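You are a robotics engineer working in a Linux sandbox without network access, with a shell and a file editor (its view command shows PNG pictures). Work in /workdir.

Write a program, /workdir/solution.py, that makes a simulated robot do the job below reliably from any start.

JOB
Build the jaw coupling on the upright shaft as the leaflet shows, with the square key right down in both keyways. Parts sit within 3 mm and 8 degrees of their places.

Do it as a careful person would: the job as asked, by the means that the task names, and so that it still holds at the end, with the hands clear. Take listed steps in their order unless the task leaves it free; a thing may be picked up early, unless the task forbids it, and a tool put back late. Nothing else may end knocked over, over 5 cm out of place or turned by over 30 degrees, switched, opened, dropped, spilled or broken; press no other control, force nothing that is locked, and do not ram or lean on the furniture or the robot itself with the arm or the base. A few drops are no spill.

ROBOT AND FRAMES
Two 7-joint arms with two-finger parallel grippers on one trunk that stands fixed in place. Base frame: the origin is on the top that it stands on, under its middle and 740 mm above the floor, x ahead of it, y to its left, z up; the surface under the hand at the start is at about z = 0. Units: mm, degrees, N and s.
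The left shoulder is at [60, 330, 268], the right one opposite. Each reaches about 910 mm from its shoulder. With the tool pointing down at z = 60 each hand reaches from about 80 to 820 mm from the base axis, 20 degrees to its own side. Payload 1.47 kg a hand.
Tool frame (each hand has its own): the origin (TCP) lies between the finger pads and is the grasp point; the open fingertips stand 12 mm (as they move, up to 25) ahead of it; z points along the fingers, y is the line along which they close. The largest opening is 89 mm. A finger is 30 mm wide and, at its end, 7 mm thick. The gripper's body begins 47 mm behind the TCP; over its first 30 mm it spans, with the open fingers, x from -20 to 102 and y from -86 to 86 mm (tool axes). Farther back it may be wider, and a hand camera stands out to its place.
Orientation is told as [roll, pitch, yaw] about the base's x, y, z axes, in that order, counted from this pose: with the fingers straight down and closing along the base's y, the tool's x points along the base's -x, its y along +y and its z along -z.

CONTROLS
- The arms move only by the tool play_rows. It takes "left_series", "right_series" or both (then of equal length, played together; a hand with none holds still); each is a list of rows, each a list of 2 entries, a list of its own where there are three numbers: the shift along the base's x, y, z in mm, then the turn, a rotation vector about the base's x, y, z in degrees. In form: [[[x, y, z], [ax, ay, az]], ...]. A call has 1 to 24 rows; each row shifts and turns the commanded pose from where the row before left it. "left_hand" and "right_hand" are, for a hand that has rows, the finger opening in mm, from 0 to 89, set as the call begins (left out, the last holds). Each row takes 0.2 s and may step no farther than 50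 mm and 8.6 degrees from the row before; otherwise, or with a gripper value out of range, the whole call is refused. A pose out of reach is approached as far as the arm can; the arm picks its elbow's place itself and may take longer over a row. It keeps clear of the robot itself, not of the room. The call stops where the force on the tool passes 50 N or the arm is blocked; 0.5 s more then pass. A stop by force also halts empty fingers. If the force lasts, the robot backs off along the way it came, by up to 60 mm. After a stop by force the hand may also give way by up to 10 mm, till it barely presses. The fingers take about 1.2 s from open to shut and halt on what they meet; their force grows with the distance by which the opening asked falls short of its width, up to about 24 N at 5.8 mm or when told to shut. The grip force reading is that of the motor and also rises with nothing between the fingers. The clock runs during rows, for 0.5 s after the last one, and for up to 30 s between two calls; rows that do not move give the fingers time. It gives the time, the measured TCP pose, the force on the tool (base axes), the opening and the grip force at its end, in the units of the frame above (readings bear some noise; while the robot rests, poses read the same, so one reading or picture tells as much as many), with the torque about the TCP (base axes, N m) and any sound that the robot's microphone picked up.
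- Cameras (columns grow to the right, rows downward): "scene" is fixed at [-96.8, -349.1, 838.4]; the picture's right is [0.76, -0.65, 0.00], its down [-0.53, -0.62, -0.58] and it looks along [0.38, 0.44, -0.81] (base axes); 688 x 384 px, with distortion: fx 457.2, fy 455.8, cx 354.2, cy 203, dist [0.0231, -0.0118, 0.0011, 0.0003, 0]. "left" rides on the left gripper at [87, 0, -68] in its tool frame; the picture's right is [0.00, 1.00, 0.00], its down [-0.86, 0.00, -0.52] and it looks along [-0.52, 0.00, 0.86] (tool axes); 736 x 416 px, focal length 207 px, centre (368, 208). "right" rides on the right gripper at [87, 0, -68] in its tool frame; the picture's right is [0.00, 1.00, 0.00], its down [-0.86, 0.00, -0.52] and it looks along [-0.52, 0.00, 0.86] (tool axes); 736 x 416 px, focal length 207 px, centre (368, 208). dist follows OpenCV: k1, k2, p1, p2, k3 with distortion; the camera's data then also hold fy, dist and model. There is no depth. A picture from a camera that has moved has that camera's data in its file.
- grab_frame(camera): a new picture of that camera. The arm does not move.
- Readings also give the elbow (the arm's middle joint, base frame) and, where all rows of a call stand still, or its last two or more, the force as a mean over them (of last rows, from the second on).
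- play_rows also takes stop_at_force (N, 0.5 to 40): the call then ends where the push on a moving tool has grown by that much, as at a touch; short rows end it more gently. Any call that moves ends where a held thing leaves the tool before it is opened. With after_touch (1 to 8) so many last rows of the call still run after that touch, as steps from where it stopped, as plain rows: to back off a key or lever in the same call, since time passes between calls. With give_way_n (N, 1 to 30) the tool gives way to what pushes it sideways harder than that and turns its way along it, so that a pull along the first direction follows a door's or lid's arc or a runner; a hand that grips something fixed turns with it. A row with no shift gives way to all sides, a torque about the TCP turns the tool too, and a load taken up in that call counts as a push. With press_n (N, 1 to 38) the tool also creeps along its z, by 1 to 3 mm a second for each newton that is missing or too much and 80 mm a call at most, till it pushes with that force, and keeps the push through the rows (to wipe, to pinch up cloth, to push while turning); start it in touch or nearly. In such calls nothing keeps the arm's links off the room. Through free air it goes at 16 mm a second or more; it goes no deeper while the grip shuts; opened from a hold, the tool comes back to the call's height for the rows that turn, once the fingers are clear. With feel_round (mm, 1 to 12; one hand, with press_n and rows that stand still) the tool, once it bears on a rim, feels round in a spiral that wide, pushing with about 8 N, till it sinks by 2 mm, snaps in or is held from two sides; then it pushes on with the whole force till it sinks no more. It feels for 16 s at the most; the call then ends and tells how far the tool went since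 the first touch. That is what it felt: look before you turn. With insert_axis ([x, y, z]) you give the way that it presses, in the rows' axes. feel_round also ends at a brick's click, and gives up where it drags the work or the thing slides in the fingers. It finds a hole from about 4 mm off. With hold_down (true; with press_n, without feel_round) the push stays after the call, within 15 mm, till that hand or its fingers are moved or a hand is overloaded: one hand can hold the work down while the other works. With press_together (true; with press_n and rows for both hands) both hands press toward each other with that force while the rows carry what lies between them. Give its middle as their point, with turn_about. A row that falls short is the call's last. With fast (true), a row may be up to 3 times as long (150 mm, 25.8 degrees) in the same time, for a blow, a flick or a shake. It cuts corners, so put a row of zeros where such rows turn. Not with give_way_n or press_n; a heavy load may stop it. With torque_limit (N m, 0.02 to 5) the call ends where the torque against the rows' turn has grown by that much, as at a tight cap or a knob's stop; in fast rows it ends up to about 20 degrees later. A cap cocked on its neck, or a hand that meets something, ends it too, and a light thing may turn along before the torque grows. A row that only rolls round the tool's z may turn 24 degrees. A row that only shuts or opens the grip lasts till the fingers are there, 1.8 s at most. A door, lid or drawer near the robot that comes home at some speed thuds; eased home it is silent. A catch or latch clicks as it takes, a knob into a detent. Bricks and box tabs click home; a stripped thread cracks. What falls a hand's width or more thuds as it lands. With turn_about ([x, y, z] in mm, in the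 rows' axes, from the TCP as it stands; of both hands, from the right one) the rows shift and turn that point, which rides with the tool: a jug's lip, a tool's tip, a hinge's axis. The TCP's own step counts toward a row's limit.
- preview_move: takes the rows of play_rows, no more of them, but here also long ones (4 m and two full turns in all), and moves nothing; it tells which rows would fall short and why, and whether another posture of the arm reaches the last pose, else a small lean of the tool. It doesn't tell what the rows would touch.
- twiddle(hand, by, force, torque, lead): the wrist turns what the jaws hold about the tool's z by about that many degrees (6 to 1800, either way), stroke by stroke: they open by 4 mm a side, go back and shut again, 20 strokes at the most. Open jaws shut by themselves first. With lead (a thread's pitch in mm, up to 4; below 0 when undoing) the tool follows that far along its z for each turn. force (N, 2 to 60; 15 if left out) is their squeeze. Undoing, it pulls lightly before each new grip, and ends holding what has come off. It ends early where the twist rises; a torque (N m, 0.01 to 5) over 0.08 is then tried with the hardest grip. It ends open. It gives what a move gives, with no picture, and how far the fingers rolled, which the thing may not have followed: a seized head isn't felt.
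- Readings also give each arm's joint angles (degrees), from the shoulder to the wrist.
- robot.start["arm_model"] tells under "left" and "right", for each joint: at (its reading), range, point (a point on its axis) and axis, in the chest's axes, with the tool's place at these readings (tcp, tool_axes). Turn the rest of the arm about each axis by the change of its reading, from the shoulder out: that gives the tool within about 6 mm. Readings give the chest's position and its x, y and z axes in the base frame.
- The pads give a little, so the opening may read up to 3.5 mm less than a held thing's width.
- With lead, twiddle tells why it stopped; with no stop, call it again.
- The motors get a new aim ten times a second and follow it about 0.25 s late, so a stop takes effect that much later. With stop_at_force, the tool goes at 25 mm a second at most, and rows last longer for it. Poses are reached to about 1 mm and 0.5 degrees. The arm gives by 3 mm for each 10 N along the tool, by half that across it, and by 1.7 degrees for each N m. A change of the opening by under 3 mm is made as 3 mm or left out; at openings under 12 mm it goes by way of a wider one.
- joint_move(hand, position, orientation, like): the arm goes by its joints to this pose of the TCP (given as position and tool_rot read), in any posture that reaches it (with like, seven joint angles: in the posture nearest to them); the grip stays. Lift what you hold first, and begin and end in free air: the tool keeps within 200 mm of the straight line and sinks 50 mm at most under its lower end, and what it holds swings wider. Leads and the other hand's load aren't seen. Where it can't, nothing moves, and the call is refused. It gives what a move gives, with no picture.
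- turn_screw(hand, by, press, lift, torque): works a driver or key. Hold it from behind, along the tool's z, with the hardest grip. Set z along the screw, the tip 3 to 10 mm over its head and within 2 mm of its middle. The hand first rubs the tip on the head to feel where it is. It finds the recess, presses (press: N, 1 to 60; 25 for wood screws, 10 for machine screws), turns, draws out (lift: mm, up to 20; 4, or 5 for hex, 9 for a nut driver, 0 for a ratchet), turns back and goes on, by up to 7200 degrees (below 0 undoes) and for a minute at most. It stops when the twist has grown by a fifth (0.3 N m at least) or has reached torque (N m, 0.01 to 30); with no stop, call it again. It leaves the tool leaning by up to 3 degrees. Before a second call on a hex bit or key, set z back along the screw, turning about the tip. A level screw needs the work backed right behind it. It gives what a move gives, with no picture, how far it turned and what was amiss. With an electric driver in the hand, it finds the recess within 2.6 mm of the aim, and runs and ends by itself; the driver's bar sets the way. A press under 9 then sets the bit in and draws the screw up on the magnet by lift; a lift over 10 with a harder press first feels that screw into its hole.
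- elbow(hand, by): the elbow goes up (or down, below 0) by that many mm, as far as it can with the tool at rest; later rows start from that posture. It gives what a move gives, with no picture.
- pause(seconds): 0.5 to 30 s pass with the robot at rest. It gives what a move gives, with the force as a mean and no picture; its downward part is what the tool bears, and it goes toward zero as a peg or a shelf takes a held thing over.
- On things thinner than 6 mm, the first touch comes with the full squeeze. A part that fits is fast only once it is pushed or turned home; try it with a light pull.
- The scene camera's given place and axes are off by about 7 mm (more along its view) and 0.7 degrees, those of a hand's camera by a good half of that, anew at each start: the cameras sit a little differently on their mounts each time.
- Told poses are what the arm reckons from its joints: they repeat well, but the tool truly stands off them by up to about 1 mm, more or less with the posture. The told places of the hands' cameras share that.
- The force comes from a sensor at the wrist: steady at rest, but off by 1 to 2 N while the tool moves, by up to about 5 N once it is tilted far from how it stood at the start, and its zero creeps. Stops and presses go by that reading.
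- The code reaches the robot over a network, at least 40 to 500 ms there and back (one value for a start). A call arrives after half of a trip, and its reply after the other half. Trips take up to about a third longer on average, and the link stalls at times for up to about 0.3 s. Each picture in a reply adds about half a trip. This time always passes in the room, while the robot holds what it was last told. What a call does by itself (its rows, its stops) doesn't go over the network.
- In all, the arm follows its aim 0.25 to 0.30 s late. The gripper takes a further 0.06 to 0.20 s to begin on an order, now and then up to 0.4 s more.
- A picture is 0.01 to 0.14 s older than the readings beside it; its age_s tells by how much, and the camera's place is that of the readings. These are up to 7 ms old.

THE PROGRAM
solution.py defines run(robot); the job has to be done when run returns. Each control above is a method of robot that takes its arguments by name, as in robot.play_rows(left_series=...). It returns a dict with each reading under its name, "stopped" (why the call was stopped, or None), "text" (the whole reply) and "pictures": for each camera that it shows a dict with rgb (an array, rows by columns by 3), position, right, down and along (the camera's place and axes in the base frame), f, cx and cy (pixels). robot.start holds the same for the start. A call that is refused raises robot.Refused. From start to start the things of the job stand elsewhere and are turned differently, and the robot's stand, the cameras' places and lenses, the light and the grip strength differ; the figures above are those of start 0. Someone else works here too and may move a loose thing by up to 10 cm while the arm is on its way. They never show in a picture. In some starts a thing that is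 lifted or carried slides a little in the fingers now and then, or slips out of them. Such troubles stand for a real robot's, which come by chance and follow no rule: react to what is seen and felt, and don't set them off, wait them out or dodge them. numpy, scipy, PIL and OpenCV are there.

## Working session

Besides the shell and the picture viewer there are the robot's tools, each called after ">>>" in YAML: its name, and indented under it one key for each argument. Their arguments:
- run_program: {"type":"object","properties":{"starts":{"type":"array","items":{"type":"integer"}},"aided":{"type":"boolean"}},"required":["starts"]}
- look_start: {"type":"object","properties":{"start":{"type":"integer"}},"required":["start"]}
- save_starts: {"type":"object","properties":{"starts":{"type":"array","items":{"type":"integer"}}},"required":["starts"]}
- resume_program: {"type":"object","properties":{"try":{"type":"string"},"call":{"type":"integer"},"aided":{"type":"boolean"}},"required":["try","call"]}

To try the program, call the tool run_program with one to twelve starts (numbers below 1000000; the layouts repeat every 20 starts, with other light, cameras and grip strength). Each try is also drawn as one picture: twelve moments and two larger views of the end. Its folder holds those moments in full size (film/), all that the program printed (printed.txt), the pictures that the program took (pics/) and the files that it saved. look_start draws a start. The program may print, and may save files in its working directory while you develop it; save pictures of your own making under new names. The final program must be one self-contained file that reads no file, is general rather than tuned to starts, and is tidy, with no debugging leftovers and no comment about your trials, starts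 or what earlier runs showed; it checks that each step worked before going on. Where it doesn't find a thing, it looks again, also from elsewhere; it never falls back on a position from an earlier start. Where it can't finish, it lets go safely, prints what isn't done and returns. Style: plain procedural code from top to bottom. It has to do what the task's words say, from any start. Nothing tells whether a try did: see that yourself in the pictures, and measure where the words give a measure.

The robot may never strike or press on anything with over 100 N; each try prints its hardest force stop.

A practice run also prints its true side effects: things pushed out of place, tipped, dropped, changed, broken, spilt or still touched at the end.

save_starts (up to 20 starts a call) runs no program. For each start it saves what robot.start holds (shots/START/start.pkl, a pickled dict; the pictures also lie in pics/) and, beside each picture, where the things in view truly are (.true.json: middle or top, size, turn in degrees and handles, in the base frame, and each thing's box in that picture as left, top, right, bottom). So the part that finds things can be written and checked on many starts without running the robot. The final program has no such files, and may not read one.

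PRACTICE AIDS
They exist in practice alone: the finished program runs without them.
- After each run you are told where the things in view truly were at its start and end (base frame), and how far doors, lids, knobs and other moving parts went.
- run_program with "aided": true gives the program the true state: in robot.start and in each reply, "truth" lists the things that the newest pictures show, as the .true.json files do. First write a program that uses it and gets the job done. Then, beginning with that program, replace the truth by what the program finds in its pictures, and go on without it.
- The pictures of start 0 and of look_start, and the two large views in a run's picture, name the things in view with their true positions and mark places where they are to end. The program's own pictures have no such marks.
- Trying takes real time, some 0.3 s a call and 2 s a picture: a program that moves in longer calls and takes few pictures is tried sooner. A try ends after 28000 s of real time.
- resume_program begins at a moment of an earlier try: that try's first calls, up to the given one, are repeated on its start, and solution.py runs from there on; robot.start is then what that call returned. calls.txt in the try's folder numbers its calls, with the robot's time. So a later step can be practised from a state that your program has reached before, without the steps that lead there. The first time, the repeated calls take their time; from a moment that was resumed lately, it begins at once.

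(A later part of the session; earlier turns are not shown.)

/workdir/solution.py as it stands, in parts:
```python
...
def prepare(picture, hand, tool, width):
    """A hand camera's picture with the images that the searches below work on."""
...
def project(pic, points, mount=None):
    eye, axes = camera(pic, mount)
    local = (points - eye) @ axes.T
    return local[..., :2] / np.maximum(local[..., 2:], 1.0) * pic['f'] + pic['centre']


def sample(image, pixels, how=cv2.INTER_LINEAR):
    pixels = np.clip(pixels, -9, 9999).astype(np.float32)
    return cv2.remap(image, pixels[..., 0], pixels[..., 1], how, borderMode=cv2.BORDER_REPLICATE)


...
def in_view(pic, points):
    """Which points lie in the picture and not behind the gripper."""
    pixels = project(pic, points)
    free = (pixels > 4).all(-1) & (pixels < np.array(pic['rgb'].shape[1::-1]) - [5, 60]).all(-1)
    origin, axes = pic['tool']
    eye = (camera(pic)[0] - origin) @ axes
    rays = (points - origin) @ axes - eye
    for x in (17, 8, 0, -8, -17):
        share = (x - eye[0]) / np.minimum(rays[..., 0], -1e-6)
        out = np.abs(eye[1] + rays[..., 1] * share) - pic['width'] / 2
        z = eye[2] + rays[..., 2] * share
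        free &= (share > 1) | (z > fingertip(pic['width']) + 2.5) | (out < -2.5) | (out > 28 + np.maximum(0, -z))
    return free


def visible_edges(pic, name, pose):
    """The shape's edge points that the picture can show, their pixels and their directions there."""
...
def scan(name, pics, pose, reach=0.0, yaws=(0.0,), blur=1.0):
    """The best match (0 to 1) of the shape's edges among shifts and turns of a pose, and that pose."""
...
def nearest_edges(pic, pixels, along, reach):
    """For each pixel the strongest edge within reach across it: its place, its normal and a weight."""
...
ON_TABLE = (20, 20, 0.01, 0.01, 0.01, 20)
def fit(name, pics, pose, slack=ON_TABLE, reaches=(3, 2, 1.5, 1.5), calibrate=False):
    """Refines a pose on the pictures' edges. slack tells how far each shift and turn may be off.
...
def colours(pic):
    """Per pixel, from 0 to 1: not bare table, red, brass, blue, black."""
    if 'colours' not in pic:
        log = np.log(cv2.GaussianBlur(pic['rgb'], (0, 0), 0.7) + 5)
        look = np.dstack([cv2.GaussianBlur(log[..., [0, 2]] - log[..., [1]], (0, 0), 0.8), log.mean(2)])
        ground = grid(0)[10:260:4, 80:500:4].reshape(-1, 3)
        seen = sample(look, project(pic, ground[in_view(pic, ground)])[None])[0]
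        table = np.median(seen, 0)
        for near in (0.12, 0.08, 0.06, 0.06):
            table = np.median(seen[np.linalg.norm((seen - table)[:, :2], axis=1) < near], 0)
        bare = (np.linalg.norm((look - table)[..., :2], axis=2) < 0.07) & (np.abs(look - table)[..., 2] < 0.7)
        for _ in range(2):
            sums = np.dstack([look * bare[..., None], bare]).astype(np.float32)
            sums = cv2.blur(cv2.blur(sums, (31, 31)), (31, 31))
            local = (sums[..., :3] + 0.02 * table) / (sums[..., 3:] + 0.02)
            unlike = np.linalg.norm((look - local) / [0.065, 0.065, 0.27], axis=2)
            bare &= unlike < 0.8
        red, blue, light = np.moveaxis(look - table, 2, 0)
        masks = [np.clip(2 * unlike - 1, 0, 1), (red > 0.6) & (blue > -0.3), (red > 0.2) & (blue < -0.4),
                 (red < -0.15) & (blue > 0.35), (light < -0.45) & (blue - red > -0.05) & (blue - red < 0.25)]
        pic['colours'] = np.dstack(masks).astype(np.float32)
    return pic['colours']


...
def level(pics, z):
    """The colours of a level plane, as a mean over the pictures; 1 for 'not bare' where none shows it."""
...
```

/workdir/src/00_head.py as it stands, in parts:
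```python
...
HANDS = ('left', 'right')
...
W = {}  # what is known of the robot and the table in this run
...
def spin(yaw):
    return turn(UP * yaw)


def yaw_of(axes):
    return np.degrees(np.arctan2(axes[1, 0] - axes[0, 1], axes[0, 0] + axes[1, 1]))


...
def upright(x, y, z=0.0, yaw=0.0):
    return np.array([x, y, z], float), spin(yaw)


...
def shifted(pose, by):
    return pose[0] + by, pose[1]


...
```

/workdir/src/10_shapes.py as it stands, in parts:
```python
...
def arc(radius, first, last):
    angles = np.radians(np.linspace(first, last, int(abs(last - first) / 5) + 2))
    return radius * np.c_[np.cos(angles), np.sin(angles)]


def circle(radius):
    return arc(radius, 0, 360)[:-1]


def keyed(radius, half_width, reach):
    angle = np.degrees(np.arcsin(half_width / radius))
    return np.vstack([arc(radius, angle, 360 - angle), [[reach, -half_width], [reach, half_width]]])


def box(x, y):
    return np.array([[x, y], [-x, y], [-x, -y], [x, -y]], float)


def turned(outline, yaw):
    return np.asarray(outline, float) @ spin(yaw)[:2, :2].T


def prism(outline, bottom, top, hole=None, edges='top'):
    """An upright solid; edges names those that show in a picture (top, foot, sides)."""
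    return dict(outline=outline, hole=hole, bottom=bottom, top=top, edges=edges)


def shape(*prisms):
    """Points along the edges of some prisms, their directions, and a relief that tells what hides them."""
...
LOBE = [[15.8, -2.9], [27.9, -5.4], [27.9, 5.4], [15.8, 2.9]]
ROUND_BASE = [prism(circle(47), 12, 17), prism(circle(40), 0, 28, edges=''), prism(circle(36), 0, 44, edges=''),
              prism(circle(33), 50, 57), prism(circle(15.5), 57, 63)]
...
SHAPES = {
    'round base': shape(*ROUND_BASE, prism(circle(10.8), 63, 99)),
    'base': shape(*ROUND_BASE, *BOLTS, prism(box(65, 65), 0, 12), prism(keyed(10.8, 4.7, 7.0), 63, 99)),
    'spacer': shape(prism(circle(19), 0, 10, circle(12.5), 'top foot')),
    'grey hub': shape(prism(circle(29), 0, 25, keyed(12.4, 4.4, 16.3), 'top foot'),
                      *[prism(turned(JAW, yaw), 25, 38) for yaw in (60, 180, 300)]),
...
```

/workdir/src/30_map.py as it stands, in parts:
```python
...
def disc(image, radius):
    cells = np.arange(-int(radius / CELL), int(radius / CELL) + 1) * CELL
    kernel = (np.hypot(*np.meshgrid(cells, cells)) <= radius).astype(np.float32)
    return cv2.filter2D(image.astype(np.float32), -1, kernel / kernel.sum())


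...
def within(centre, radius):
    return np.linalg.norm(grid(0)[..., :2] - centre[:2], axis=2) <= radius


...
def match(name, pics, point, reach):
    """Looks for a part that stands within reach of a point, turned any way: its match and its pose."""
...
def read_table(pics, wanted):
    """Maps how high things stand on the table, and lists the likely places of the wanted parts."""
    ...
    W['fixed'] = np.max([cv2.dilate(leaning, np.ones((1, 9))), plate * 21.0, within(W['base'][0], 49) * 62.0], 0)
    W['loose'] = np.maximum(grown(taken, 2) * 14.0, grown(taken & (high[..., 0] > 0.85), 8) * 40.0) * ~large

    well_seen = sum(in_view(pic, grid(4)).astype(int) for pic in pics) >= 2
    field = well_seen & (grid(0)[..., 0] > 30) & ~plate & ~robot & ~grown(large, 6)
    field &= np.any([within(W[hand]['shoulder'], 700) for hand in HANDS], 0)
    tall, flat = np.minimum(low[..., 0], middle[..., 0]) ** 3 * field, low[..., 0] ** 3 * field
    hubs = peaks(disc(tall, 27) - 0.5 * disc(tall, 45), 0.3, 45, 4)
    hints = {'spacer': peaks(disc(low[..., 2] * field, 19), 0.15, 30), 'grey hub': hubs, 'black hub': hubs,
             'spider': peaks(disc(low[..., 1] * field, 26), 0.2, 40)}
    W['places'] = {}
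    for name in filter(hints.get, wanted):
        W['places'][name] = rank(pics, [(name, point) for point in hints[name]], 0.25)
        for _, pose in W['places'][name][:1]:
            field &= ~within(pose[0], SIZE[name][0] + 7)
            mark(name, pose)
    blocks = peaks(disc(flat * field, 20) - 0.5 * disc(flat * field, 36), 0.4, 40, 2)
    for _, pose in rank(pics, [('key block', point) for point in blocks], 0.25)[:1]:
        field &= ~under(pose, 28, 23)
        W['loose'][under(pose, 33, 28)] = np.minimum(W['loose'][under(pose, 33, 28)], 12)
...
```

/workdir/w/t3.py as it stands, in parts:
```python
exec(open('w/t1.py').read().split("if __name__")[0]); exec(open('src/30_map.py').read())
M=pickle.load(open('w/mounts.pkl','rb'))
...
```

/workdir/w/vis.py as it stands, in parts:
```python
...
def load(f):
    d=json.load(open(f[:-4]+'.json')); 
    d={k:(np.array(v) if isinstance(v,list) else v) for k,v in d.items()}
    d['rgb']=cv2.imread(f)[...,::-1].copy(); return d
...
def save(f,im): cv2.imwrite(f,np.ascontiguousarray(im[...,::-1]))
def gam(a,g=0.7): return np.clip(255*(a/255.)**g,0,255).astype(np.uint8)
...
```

View /workdir/w/a.png

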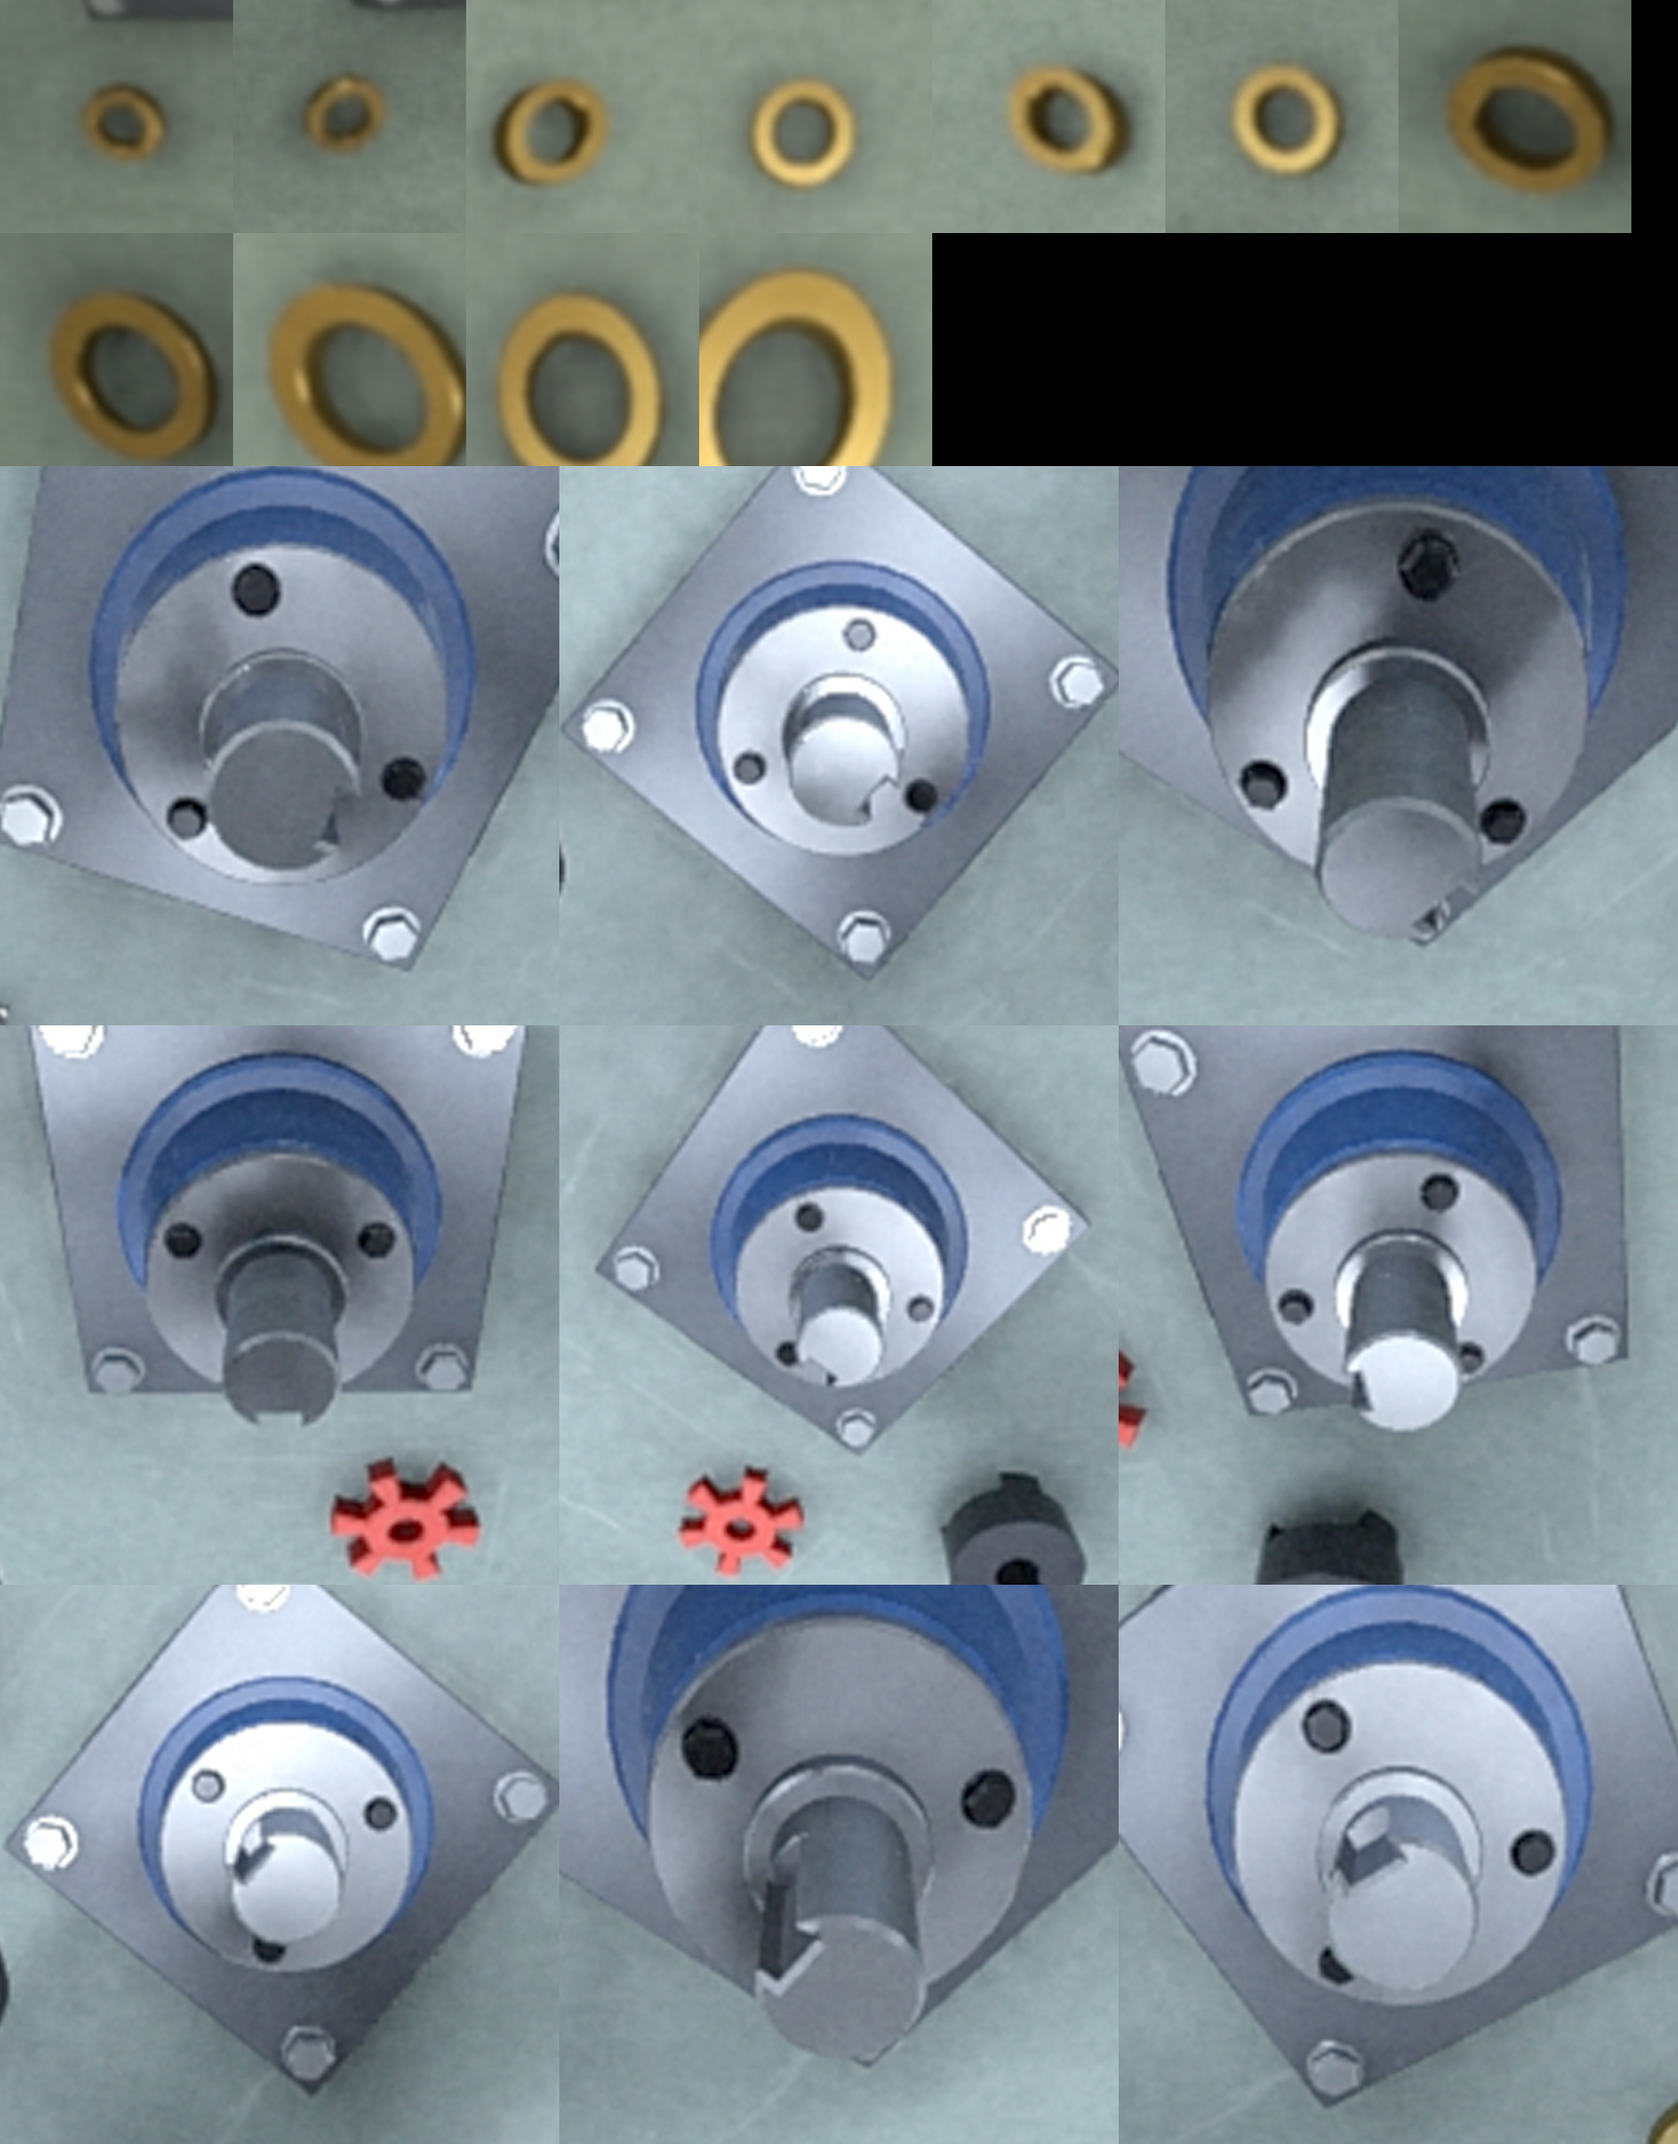

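```bash
cd /workdir && df -h . | tail -1 && cat > w/lib.py <<'E'
import sys,glob,pickle,time,json,os; sys.path.insert(0,'/workdir/w')
import vis
from vis import grid as mosaic, save, gam
for f in sorted(glob.glob('/workdir/src/[0-8]*.py')): exec(open(f).read())
np.set_printoptions(precision=2,suppress=True,linewidth=200,legacy='1.25')
for h in HANDS: W[h]=dict(mount=np.zeros(6),shoulder=np.array([60,330 if h=='left' else -330,268.]))
CAM=np.array([[0,1,0],[-0.8572,0,-0.515],[-0.515,0,0.8572]])
def run_pics(d):
    out=[]
    meta=pickle.load(open(d+'/meta.pkl','rb')) if os.path.exists(d+'/meta.pkl') else None
    for f in sorted(glob.glob(d+'/pics/*.png')):
        if 'scene' in f: continue
        c=vis.load(f);h=f.split('_')[-1][:-4]
        A=np.array([c['right'],c['down'],c['along']]).T@CAM
        p=prepare(c,h,(c['position']-A@[87,0,-68],A),89);p['file']=os.path.basename(f)
        if meta:
            for m in meta['pics']:
                if np.abs(m['position']-p['position']).max()<0.06 and m['hand']==h and abs(m['sum']-p['rgb'].sum(dtype=float))<1: p.update(tool=m['tool'],width=m['width'],tag=m.get('tag'))
        out.append(p)
    if meta:
        for h in HANDS: W[h]['mount']=meta['mount'][h]
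        W['base']=meta['base']
    return out
def overlay(pic,name,pose,r=70,k=4,dots=True):
    pts,uv,_=visible_edges(pic,name,pose)
    u,v=np.round(project(pic,pose[0]+pose[1]@SHAPES[name]['points'].mean(0))).astype(int)
    im=gam(cv2.warpAffine(pic['rgb'].astype(np.uint8),np.array([[k,0,k*(r-u)],[0,k,k*(r-v)]],float),(2*r*k,2*r*k),flags=cv2.INTER_CUBIC))
    if dots:
      for a,b in (uv-[u-r,v-r])*k: cv2.circle(im,(int(a*16),int(b*16)),12,(255,255,0),-1,cv2.LINE_AA,4)
    return im
E
cat > w/t4.py <<'E'
exec(open('w/lib.py').read())
P=run_pics('runs/009_start60')[:8]
W['left']['mount']=np.array([2.4,2.6,-14.9,-.5,.1,-.1]);W['right']['mount']=np.array([-1.5,2,-11.2,.2,-.1,-.2]);W['base']=upright(334.6,100.8,0,180)
low=level(P,4)
print(disc(low[...,2],19)[within(np.array([454,42]),6)].max())
read_table(P,['spacer']);print(W['places'])
ims=[]
for p in P:
    u,v=project(p,np.array([454,42,5.])).astype(int)
    if 30<u<700 and 30<v<380: ims+=[cv2.resize(np.hstack([p['rgb'][v-25:v+25,u-25:u+25],255*colours(p)[v-25:v+25,u-25:u+25,:3]]).astype(np.uint8),None,fx=4,fy=4)]
save('w/a.png',mosaic(ims+[np.dstack([(W['fixed']>0)*255,W['loose']*6,low[...,2]*255]).astype(np.uint8)[::-1,::-1]],3))
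E
python3 w/t4.py
```

```text
/dev/vda        252G  2.2G   79G   3% /
0.12792782
{}
```

View /workdir/w/a.png

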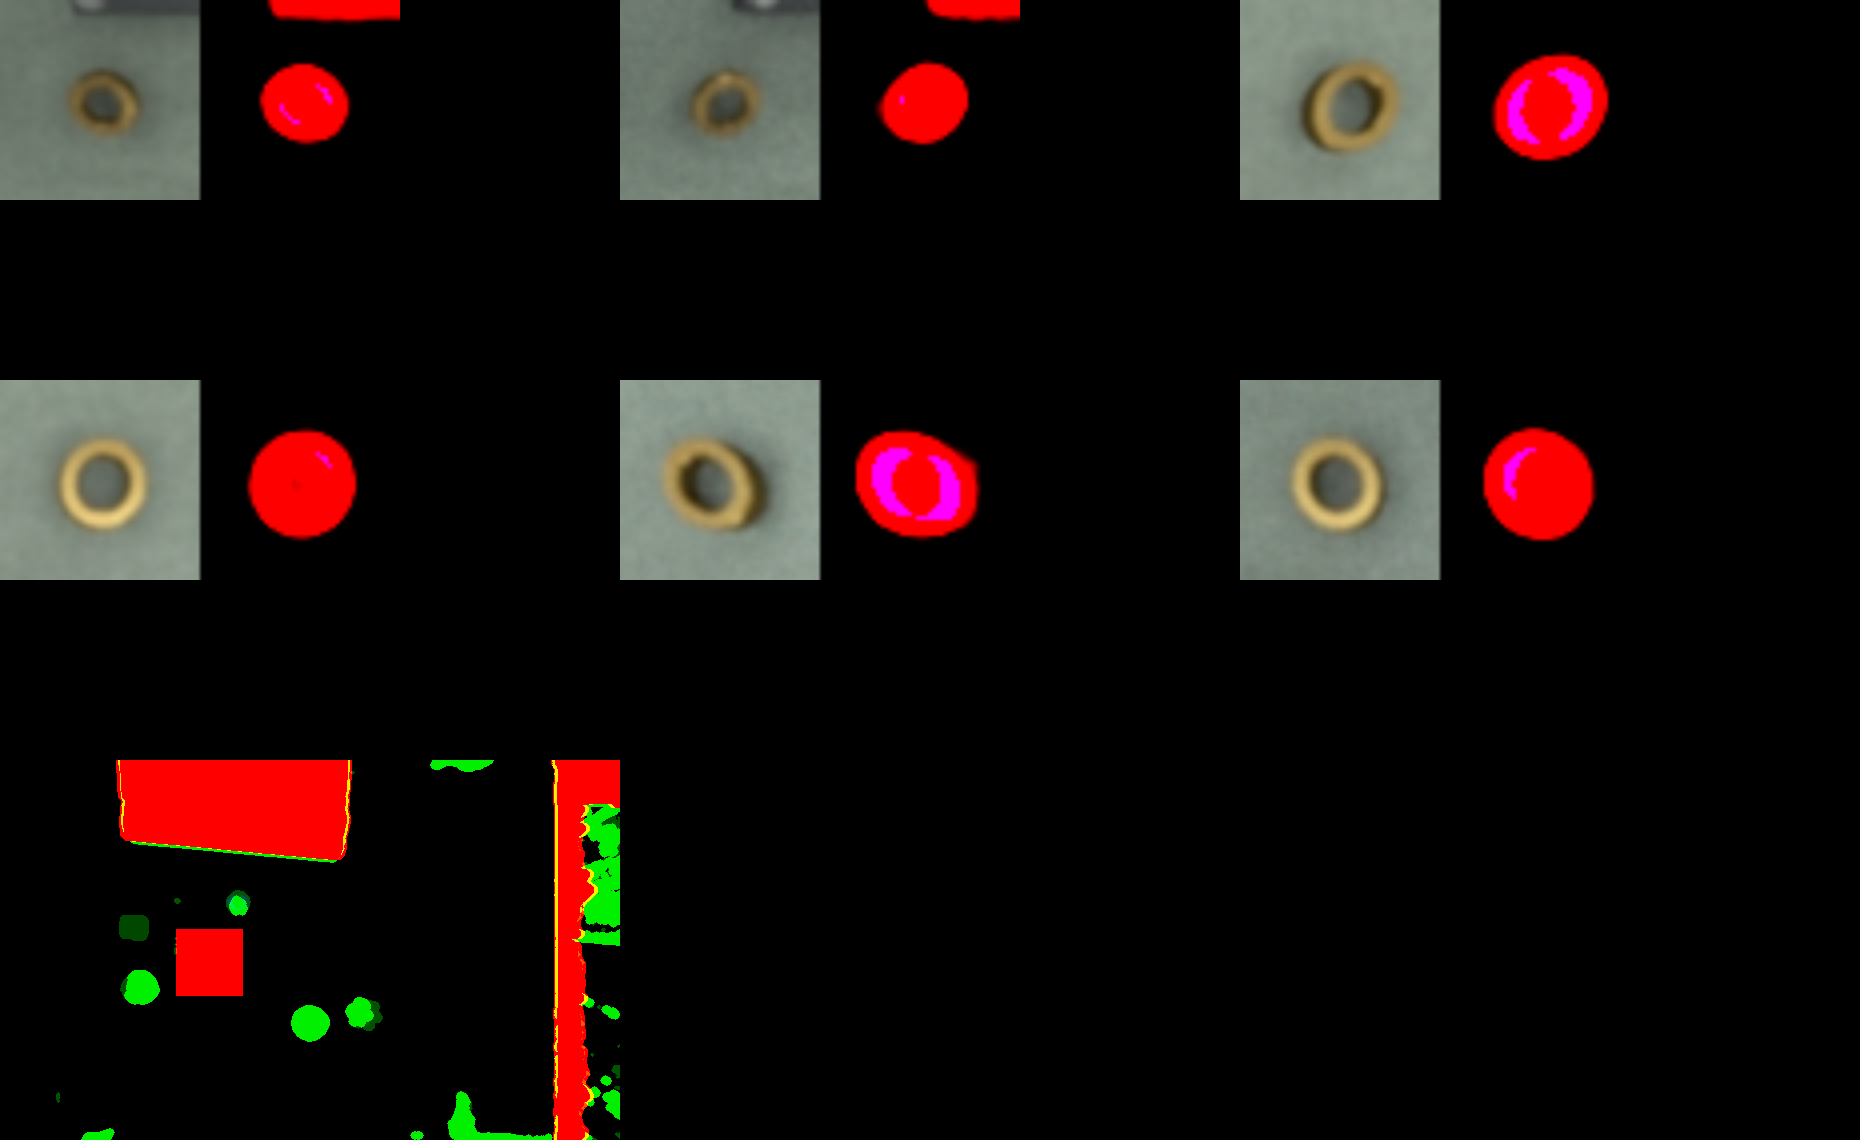

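```bash
cd /workdir && python3 - <<'E'
s=open('src/20_vision.py').read()
a=s.index("        red, blue, light =");b=s.index("        pic['colours'] =")
s=s[:a]+'''        red, blue, _ = np.moveaxis(look - table, 2, 0)
        masks = [np.clip(2 * unlike - 1, 0, 1), (red > 0.5) & (blue > -0.2), (red > 0.15) & (blue < -0.2),
                 (red < -0.1) & (blue > 0.3)]
'''+s[b:]
s=s.replace("red, brass, blue, black.","red, brass, blue.").replace("+ (5,))","+ (4,))")
s=s.replace("""        pixels = project(pic, points)
        total += weight[..., None] * np.dstack([sample(colours(pic)[..., k], pixels) for k in range(5)])""","""        total += weight[..., None] * sample(colours(pic), project(pic, points))""")
open('src/20_vision.py','w').write(s)
s=open('src/30_map.py').read()
s=s.replace("19), 0.15, 30)","19), 0.08, 30)").replace("26), 0.2, 40)","26), 0.12, 40)").replace("for name in filter(hints.get, wanted):","for name in (name for name in wanted if name in hints):")
open('src/30_map.py','w').write(s)
E
cat > w/joint.py <<'E'
exec(open('w/lib.py').read())
def unslim(p):
    p=dict(p);p['rgb']=p['rgb'].astype(np.float32);p['smooth']=cv2.GaussianBlur(16*np.sqrt(p['rgb']+4),(0,0),0.6);return p
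def joint(make,theta,sig,sets,its=5,reach=2,mount_sig=(4,4,7,.5,.5,.5),fsig=1e-6,pose_sig=(20,20,.01,20),view_sig=0.3):
    """make(theta)->prisms ; sets: dict(pics,pose,mount). Refines theta by sliding model points with finite differences."""
    names=list(theta);th=np.array([theta[k] for k in names],float);th0=th.copy()
    for it in range(its):
        SHAPES['t']=shape(*make(dict(zip(names,th))))
        from scipy.spatial import cKDTree
        base=SHAPES['t'];dP=[]
        for k in range(len(th)):
            m=shape(*make(dict(zip(names,th+0.1*np.eye(len(th))[k]))))
            j=cKDTree(np.c_[m['points'],m['tangents']*2]).query(np.c_[base['points'],base['tangents']*2])[1];d=m['points'][j]-base['points']
            d-=base['tangents']*np.sum(d*base['tangents'],1)[:,None];d[np.linalg.norm(d,axis=1)>0.35]=0;dP.append(d/0.1)
        dP=np.array(dP);tree=cKDTree(base['points'])
        H=np.diag(1/np.array([sig[k] for k in names],float)**2);g=H@(th-th0);back=[];meds=[]
        for S in sets:
            h=S['pics'][0]['hand'];W[h]['mount']=S['mount'];S.setdefault('df',0.);S.setdefault('m0',S['mount']*(mount_sig[0]<1));nv=len(S['pics']);S.setdefault('v',np.zeros((nv,3)))
            Js=[];rs=[];ws=[]
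            for v,p in enumerate(S['pics']):
                p.setdefault('f0',p['f']);p['f']=p['f0']*(1+S['df']);pose=shifted(S['pose'],S['v'][v])
                pts,uv,al=visible_edges(p,'t',pose)
                if len(pts)<5: continue
                fo,n,w=nearest_edges(p,uv,al,reach);idx=tree.query(pts)[1]
                Pw=pts@pose[1].T+pose[0];f=lambda P,m=None:np.sum((project(p,P,m)-fo)*n,1)*w;r=f(Pw)
                cols=[(f(Pw+1e-3*dP[k][idx]@pose[1].T)-r)/1e-3 for k in range(len(th))]
                tr=[(f(Pw+1e-3*e)-r)/1e-3 for e in np.eye(3)]
                cols+=tr+[(f(pts@(spin(1e-3)@pose[1]).T+pose[0])-r)/1e-3]
                cols+=[(f(Pw,S['mount']+1e-3*e)-r)/1e-3 for e in np.eye(6)]+[np.sum((uv-p['centre'])*n,1)*w]
                cols+=[tr[k]*(u==v) for u in range(nv) for k in range(3)]
                Js.append(np.array(cols).T);rs.append(r);ws.append(1/(1+(r/0.35)**2)*0.3)
            J=np.vstack(Js);r=np.concatenate(rs);w=np.concatenate(ws);meds.append(np.median(abs(r[r!=0])))
            A=J.T@(J*w[:,None]);b=J.T@(w*r);n=len(th)
            pri=1/np.r_[pose_sig,mount_sig,fsig,[view_sig]*3*nv]**2;cur=np.r_[0,0,S['pose'][0][2]-S.get('z',0),0,S['mount']-S['m0'],S['df'],S['v'].ravel()]
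            A[n:,n:]+=np.diag(pri);b[n:]+=pri*cur;Ai=np.linalg.inv(A[n:,n:])
            H+=A[:n,:n]-A[:n,n:]@Ai@A[n:,:n];g+=b[:n]-A[:n,n:]@Ai@b[n:];back.append((Ai,A[n:,:n],b[n:]))
        d=-np.linalg.solve(H,g);th+=d
        for S,(Ai,B,b) in zip(sets,back):
            x=-Ai@(b+B@d);S['pose']=(S['pose'][0]+x[:3],spin(x[3])@S['pose'][1]);S['mount']=S['mount']+x[4:10];S['df']+=x[10];S['v']=S['v']+x[11:].reshape(-1,3)
    print({k:round(float(v),2) for k,v in zip(names,th)},'med',round(float(np.mean(meds)),3))
    return dict(zip(names,th))
E
cat > w/j1.py <<'E'
exec(open('w/joint.py').read())
sets=[]
for n in (60,63,67,74):
    D=pickle.load(open(f'runs/009_start{n}/cal.pkl','rb'));sets.append(dict(pics=[unslim(p) for p in D['pics']],pose=D['base'],mount=D['mount']))
M=pickle.load(open('w/mounts.pkl','rb'))
for n in (41,43,45,48,51,54,55,56,57):
    D=pickle.load(open(f'runs/008_start{n}/sv.pkl','rb'))
    for h in HANDS: sets.append(dict(pics=[prepare(c,h,c['tool'],c['width']) for c in D['cal'] if c['hand']==h],pose=M[n,h][1],mount=M[n,h][0]))
def make(t):
    return [prism(circle(t['foot']),0,t['zfoot']),prism(circle(40),0,28,edges=''),prism(circle(36),0,42,edges=''),prism(circle(t['flange']),50,t['zflange']),prism(circle(t['collar']),57,t['zcollar']),
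      *[prism(turned(circle(t['bolt'])+[t['rbolt'],0],y),50,t['zbolt']) for y in (0,120,240)],prism(box(t['plate'],t['plate']),0,t['zplate']),prism(keyed(t['shaft'],t['half'],t['floor']),63,t['zshaft'])]
t=dict(foot=47,zfoot=17,flange=33,zflange=57,collar=15.5,zcollar=63,bolt=4.2,rbolt=26,zbolt=60,plate=65,zplate=12,shaft=10.8,half=4.7,floor=7,zshaft=99)
sig={k:5 for k in t}
t=joint(make,t,sig,sets,6,view_sig=0.4)
print(np.mean([S['mount'] for S in sets],0),np.std([S['mount'] for S in sets],0));print(np.array([S['mount'] for S in sets[:4]]));print(np.std(np.vstack([S['v'] for S in sets]),0))
t=joint(make,t,sig,sets,4,fsig=0.02,view_sig=0.4,reach=1.5);print(np.array([S['df'] for S in sets])*100)
print(np.mean([S['mount'] for S in sets],0),np.std([S['mount'] for S in sets],0));print(np.array([S['mount'] for S in sets[:4]]));print(np.std(np.vstack([S['v'] for S in sets]),0))
E
python3 w/j1.py
```

```text
{'foot': 46.29, 'zfoot': 15.64, 'flange': 32.74, 'zflange': 55.3, 'collar': 15.32, 'zcollar': 59.76, 'bolt': 4.27, 'rbolt': 26.06, 'zbolt': 56.96, 'plate': 64.07, 'zplate': 10.59, 'shaft': 11.08, 'half': 4.89, 'floor': 7.21, 'zshaft': 97.03} med 0.258
[ 0.55  0.25 -1.31 -0.11 -0.02 -0.03] [2.42 1.99 6.33 0.26 0.18 0.24]
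[[  2.01   0.61 -11.32  -0.4   -0.05   0.14]
 [  4.24  -2.79  -1.82  -0.46   0.18  -0.46]
 [ -0.64  -0.17  -0.78  -0.1    0.12   0.1 ]
 [ -0.4    1.31  -3.87   0.41  -0.08  -0.56]]
[0.13 0.1  0.12]
{'foot': 46.19, 'zfoot': 15.83, 'flange': 32.72, 'zflange': 55.15, 'collar': 15.3, 'zcollar': 59.52, 'bolt': 4.27, 'rbolt': 26.02, 'zbolt': 56.88, 'plate': 63.96, 'zplate': 10.55, 'shaft': 11.05, 'half': 5.04, 'floor': 7.1, 'zshaft': 97.01} med 0.245
[-0.02  0.28  0.4   0.29  0.4   0.2   0.53  0.68  0.29  0.23  0.39  0.21  0.6   0.47  0.64  0.46  0.4   0.28  0.06  0.14  0.43  0.59]
[ 0.55  0.21 -1.6  -0.13 -0.02 -0.03] [2.43 2.   6.16 0.26 0.18 0.24]
[[  2.04   0.52 -10.87  -0.41  -0.04   0.13]
 [  4.33  -2.76  -1.89  -0.49   0.2   -0.45]
 [ -0.64  -0.08  -1.05  -0.15   0.12   0.11]
 [ -0.32   1.41  -3.97   0.36  -0.05  -0.55]]
[0.14 0.11 0.11]
```

```bash
cd /workdir && python3 - <<'E'
s=open('src/10_shapes.py').read()
a=s.index("ROUND_BASE =");b=s.index("    'spacer':")
s=s[:a]+'''ROUND_BASE = [prism(circle(46.3), 10, 15.6), prism(circle(40), 0, 28, edges=''), prism(circle(36), 0, 42, edges=''),
              prism(circle(32.75), 50, 55.3), prism(circle(15.3), 55, 59.8)]
BOLTS = [prism(turned(circle(4.3) + [26.05, 0], yaw), 55, 57) for yaw in (0, 120, 240)]
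SHAPES = {
    'round base': shape(*ROUND_BASE, prism(circle(11.1), 60, 97)),
    'base': shape(*ROUND_BASE, *BOLTS, prism(box(64.1, 64.1), 0, 10.6), prism(keyed(11.1, 4.9, 7.2), 60, 97)),
'''+s[b:]
open('src/10_shapes.py','w').write(s)
E
cat > w/j2.py <<'E'
exec(open('w/joint.py').read())
D=pickle.load(open('w/geo.pkl','rb'));M=pickle.load(open('w/mount0.pkl','rb'))
P={k:[prepare(c,c['hand'],c['tool'],c['width']) for c in v] for k,v in D.items()};del D
for h,k in (('left','base'),('right','baseR')):
    W[h]['mount']=M[h];pose=fit('base',P[k],upright(335,100,0,180),ON_TABLE,(4,3,2,1.5,1.5),True);print(h,pose[0],W[h]['mount'],scan('base',P[k],pose)[0])
ims=[]
def part(name,key,pose,make,t,vs):
    pics=P[key];s,pose=match(name,pics[:5],np.array(pose,float),4);h=pics[0]['hand'];m=W[h]['mount'].copy()
    S=dict(pics=pics,pose=pose,mount=m)
    print(name,round(s,2),pose[0],yaw_of(pose[1]));t=joint(make,t,{k:2 for k in t},[S],6,reach=1.5,mount_sig=[1e-3]*6,view_sig=0.2)
    SHAPES['t']=shape(*make(t));print('   ',scan('t',pics,S['pose'])[0])
    ims.extend(overlay(pics[v],'t',S['pose'],55,4) for v in vs)
def jaw(t): return np.vstack([arc(t['r1'],-t['a1'],t['a1']),arc(t['r0'],t['a0'],-t['a0'])[[0,-1]]])
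part('grey hub','grey',[283,237,0],lambda t:[prism(circle(t['r']),t['zb'],t['z'],keyed(t['bore'],t['half'],t['reach']),'top foot')]+[prism(turned(jaw(t),y),25,t['zj']) for y in (60,180,300)],dict(r=29,zb=0,z=25,bore=12.4,half=4.4,reach=16.3,r1=29,a1=18,r0=17,a0=18,zj=38),(0,4,8,9))
part('black hub','black',[213,-101,0],lambda t:[prism(circle(t['r']),t['zb'],t['z'],keyed(t['bore'],t['half'],t['reach']),'top foot')],dict(r=29,zb=13,z=38,bore=9.8,half=3.2,reach=12.9),(0,5,8,9))
part('spider','spider',[231,-210,0],lambda t:[prism(np.vstack([turned([[t['r0'],-t['w0']],[t['r1'],-t['w1']],[t['r1'],t['w1']],[t['r0'],t['w0']]],y) for y in range(30,360,60)]),0,t['z'],circle(t['hole']))],dict(r0=15.8,w0=2.9,r1=27.9,w1=5.4,z=13,hole=7),(0,5,8,9))
part('spacer','spacer',[454,42,0],lambda t:[prism(circle(t['r']),t['zb'],t['z'],circle(t['hole']),'top foot')],dict(r=19,zb=0,z=10,hole=12.5),(0,4))
part('key','key',[456,163,0],lambda t:[prism(box(t['h'],t['h']),t['zb'],t['z'],None,'top foot sides')],dict(h=4,zb=0,z=25),(0,8))
save('w/a.png',mosaic(ims,4))
E
python3 w/j2.py
```

```text
left [334.26 101.15  -0.  ] [ 0.06 -3.37 -4.41  0.03 -0.17 -0.18] 0.62438488647404
right [335.    99.54   0.  ] [-4.06 -0.45  1.62  0.1  -0.28  0.03] 0.6495882062718165
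grey hub 0.47 [283.09 239.3   -0.  ] -41.035133610193846
{'r': 28.84, 'zb': 0.5, 'z': 25.51, 'bore': 12.17, 'half': 4.3, 'reach': 16.32, 'r1': 29.0, 'a1': 18.02, 'r0': 16.89, 'a0': 17.9, 'zj': 36.86} med 0.176
    0.48899931523378165
black hub 0.58 [ 212.96 -101.53   -0.01] 154.79002331735845
{'r': 28.89, 'zb': 13.05, 'z': 37.43, 'bore': 9.51, 'half': 3.13, 'reach': 12.55} med 0.129
    0.5964107752578693
spider 0.73 [ 231.1  -210.36   -0.  ] 45.56477554096207
{'r0': 16.06, 'w0': 2.98, 'r1': 27.78, 'w1': 5.49, 'z': 12.13, 'hole': 6.89} med 0.163
    0.7461338328291315
spacer 0.77 [452.71  42.32  -0.  ] -0.31571427578088784
{'r': 18.8, 'zb': 0.19, 'z': 8.98, 'hole': 12.41} med 0.224
    0.7756818249761034
key 0.4 [455.19 163.27  -0.  ] 145.1911208490842
{'h': 3.99, 'zb': 0.47, 'z': 23.72} med 0.178
    0.4145274685139404
```

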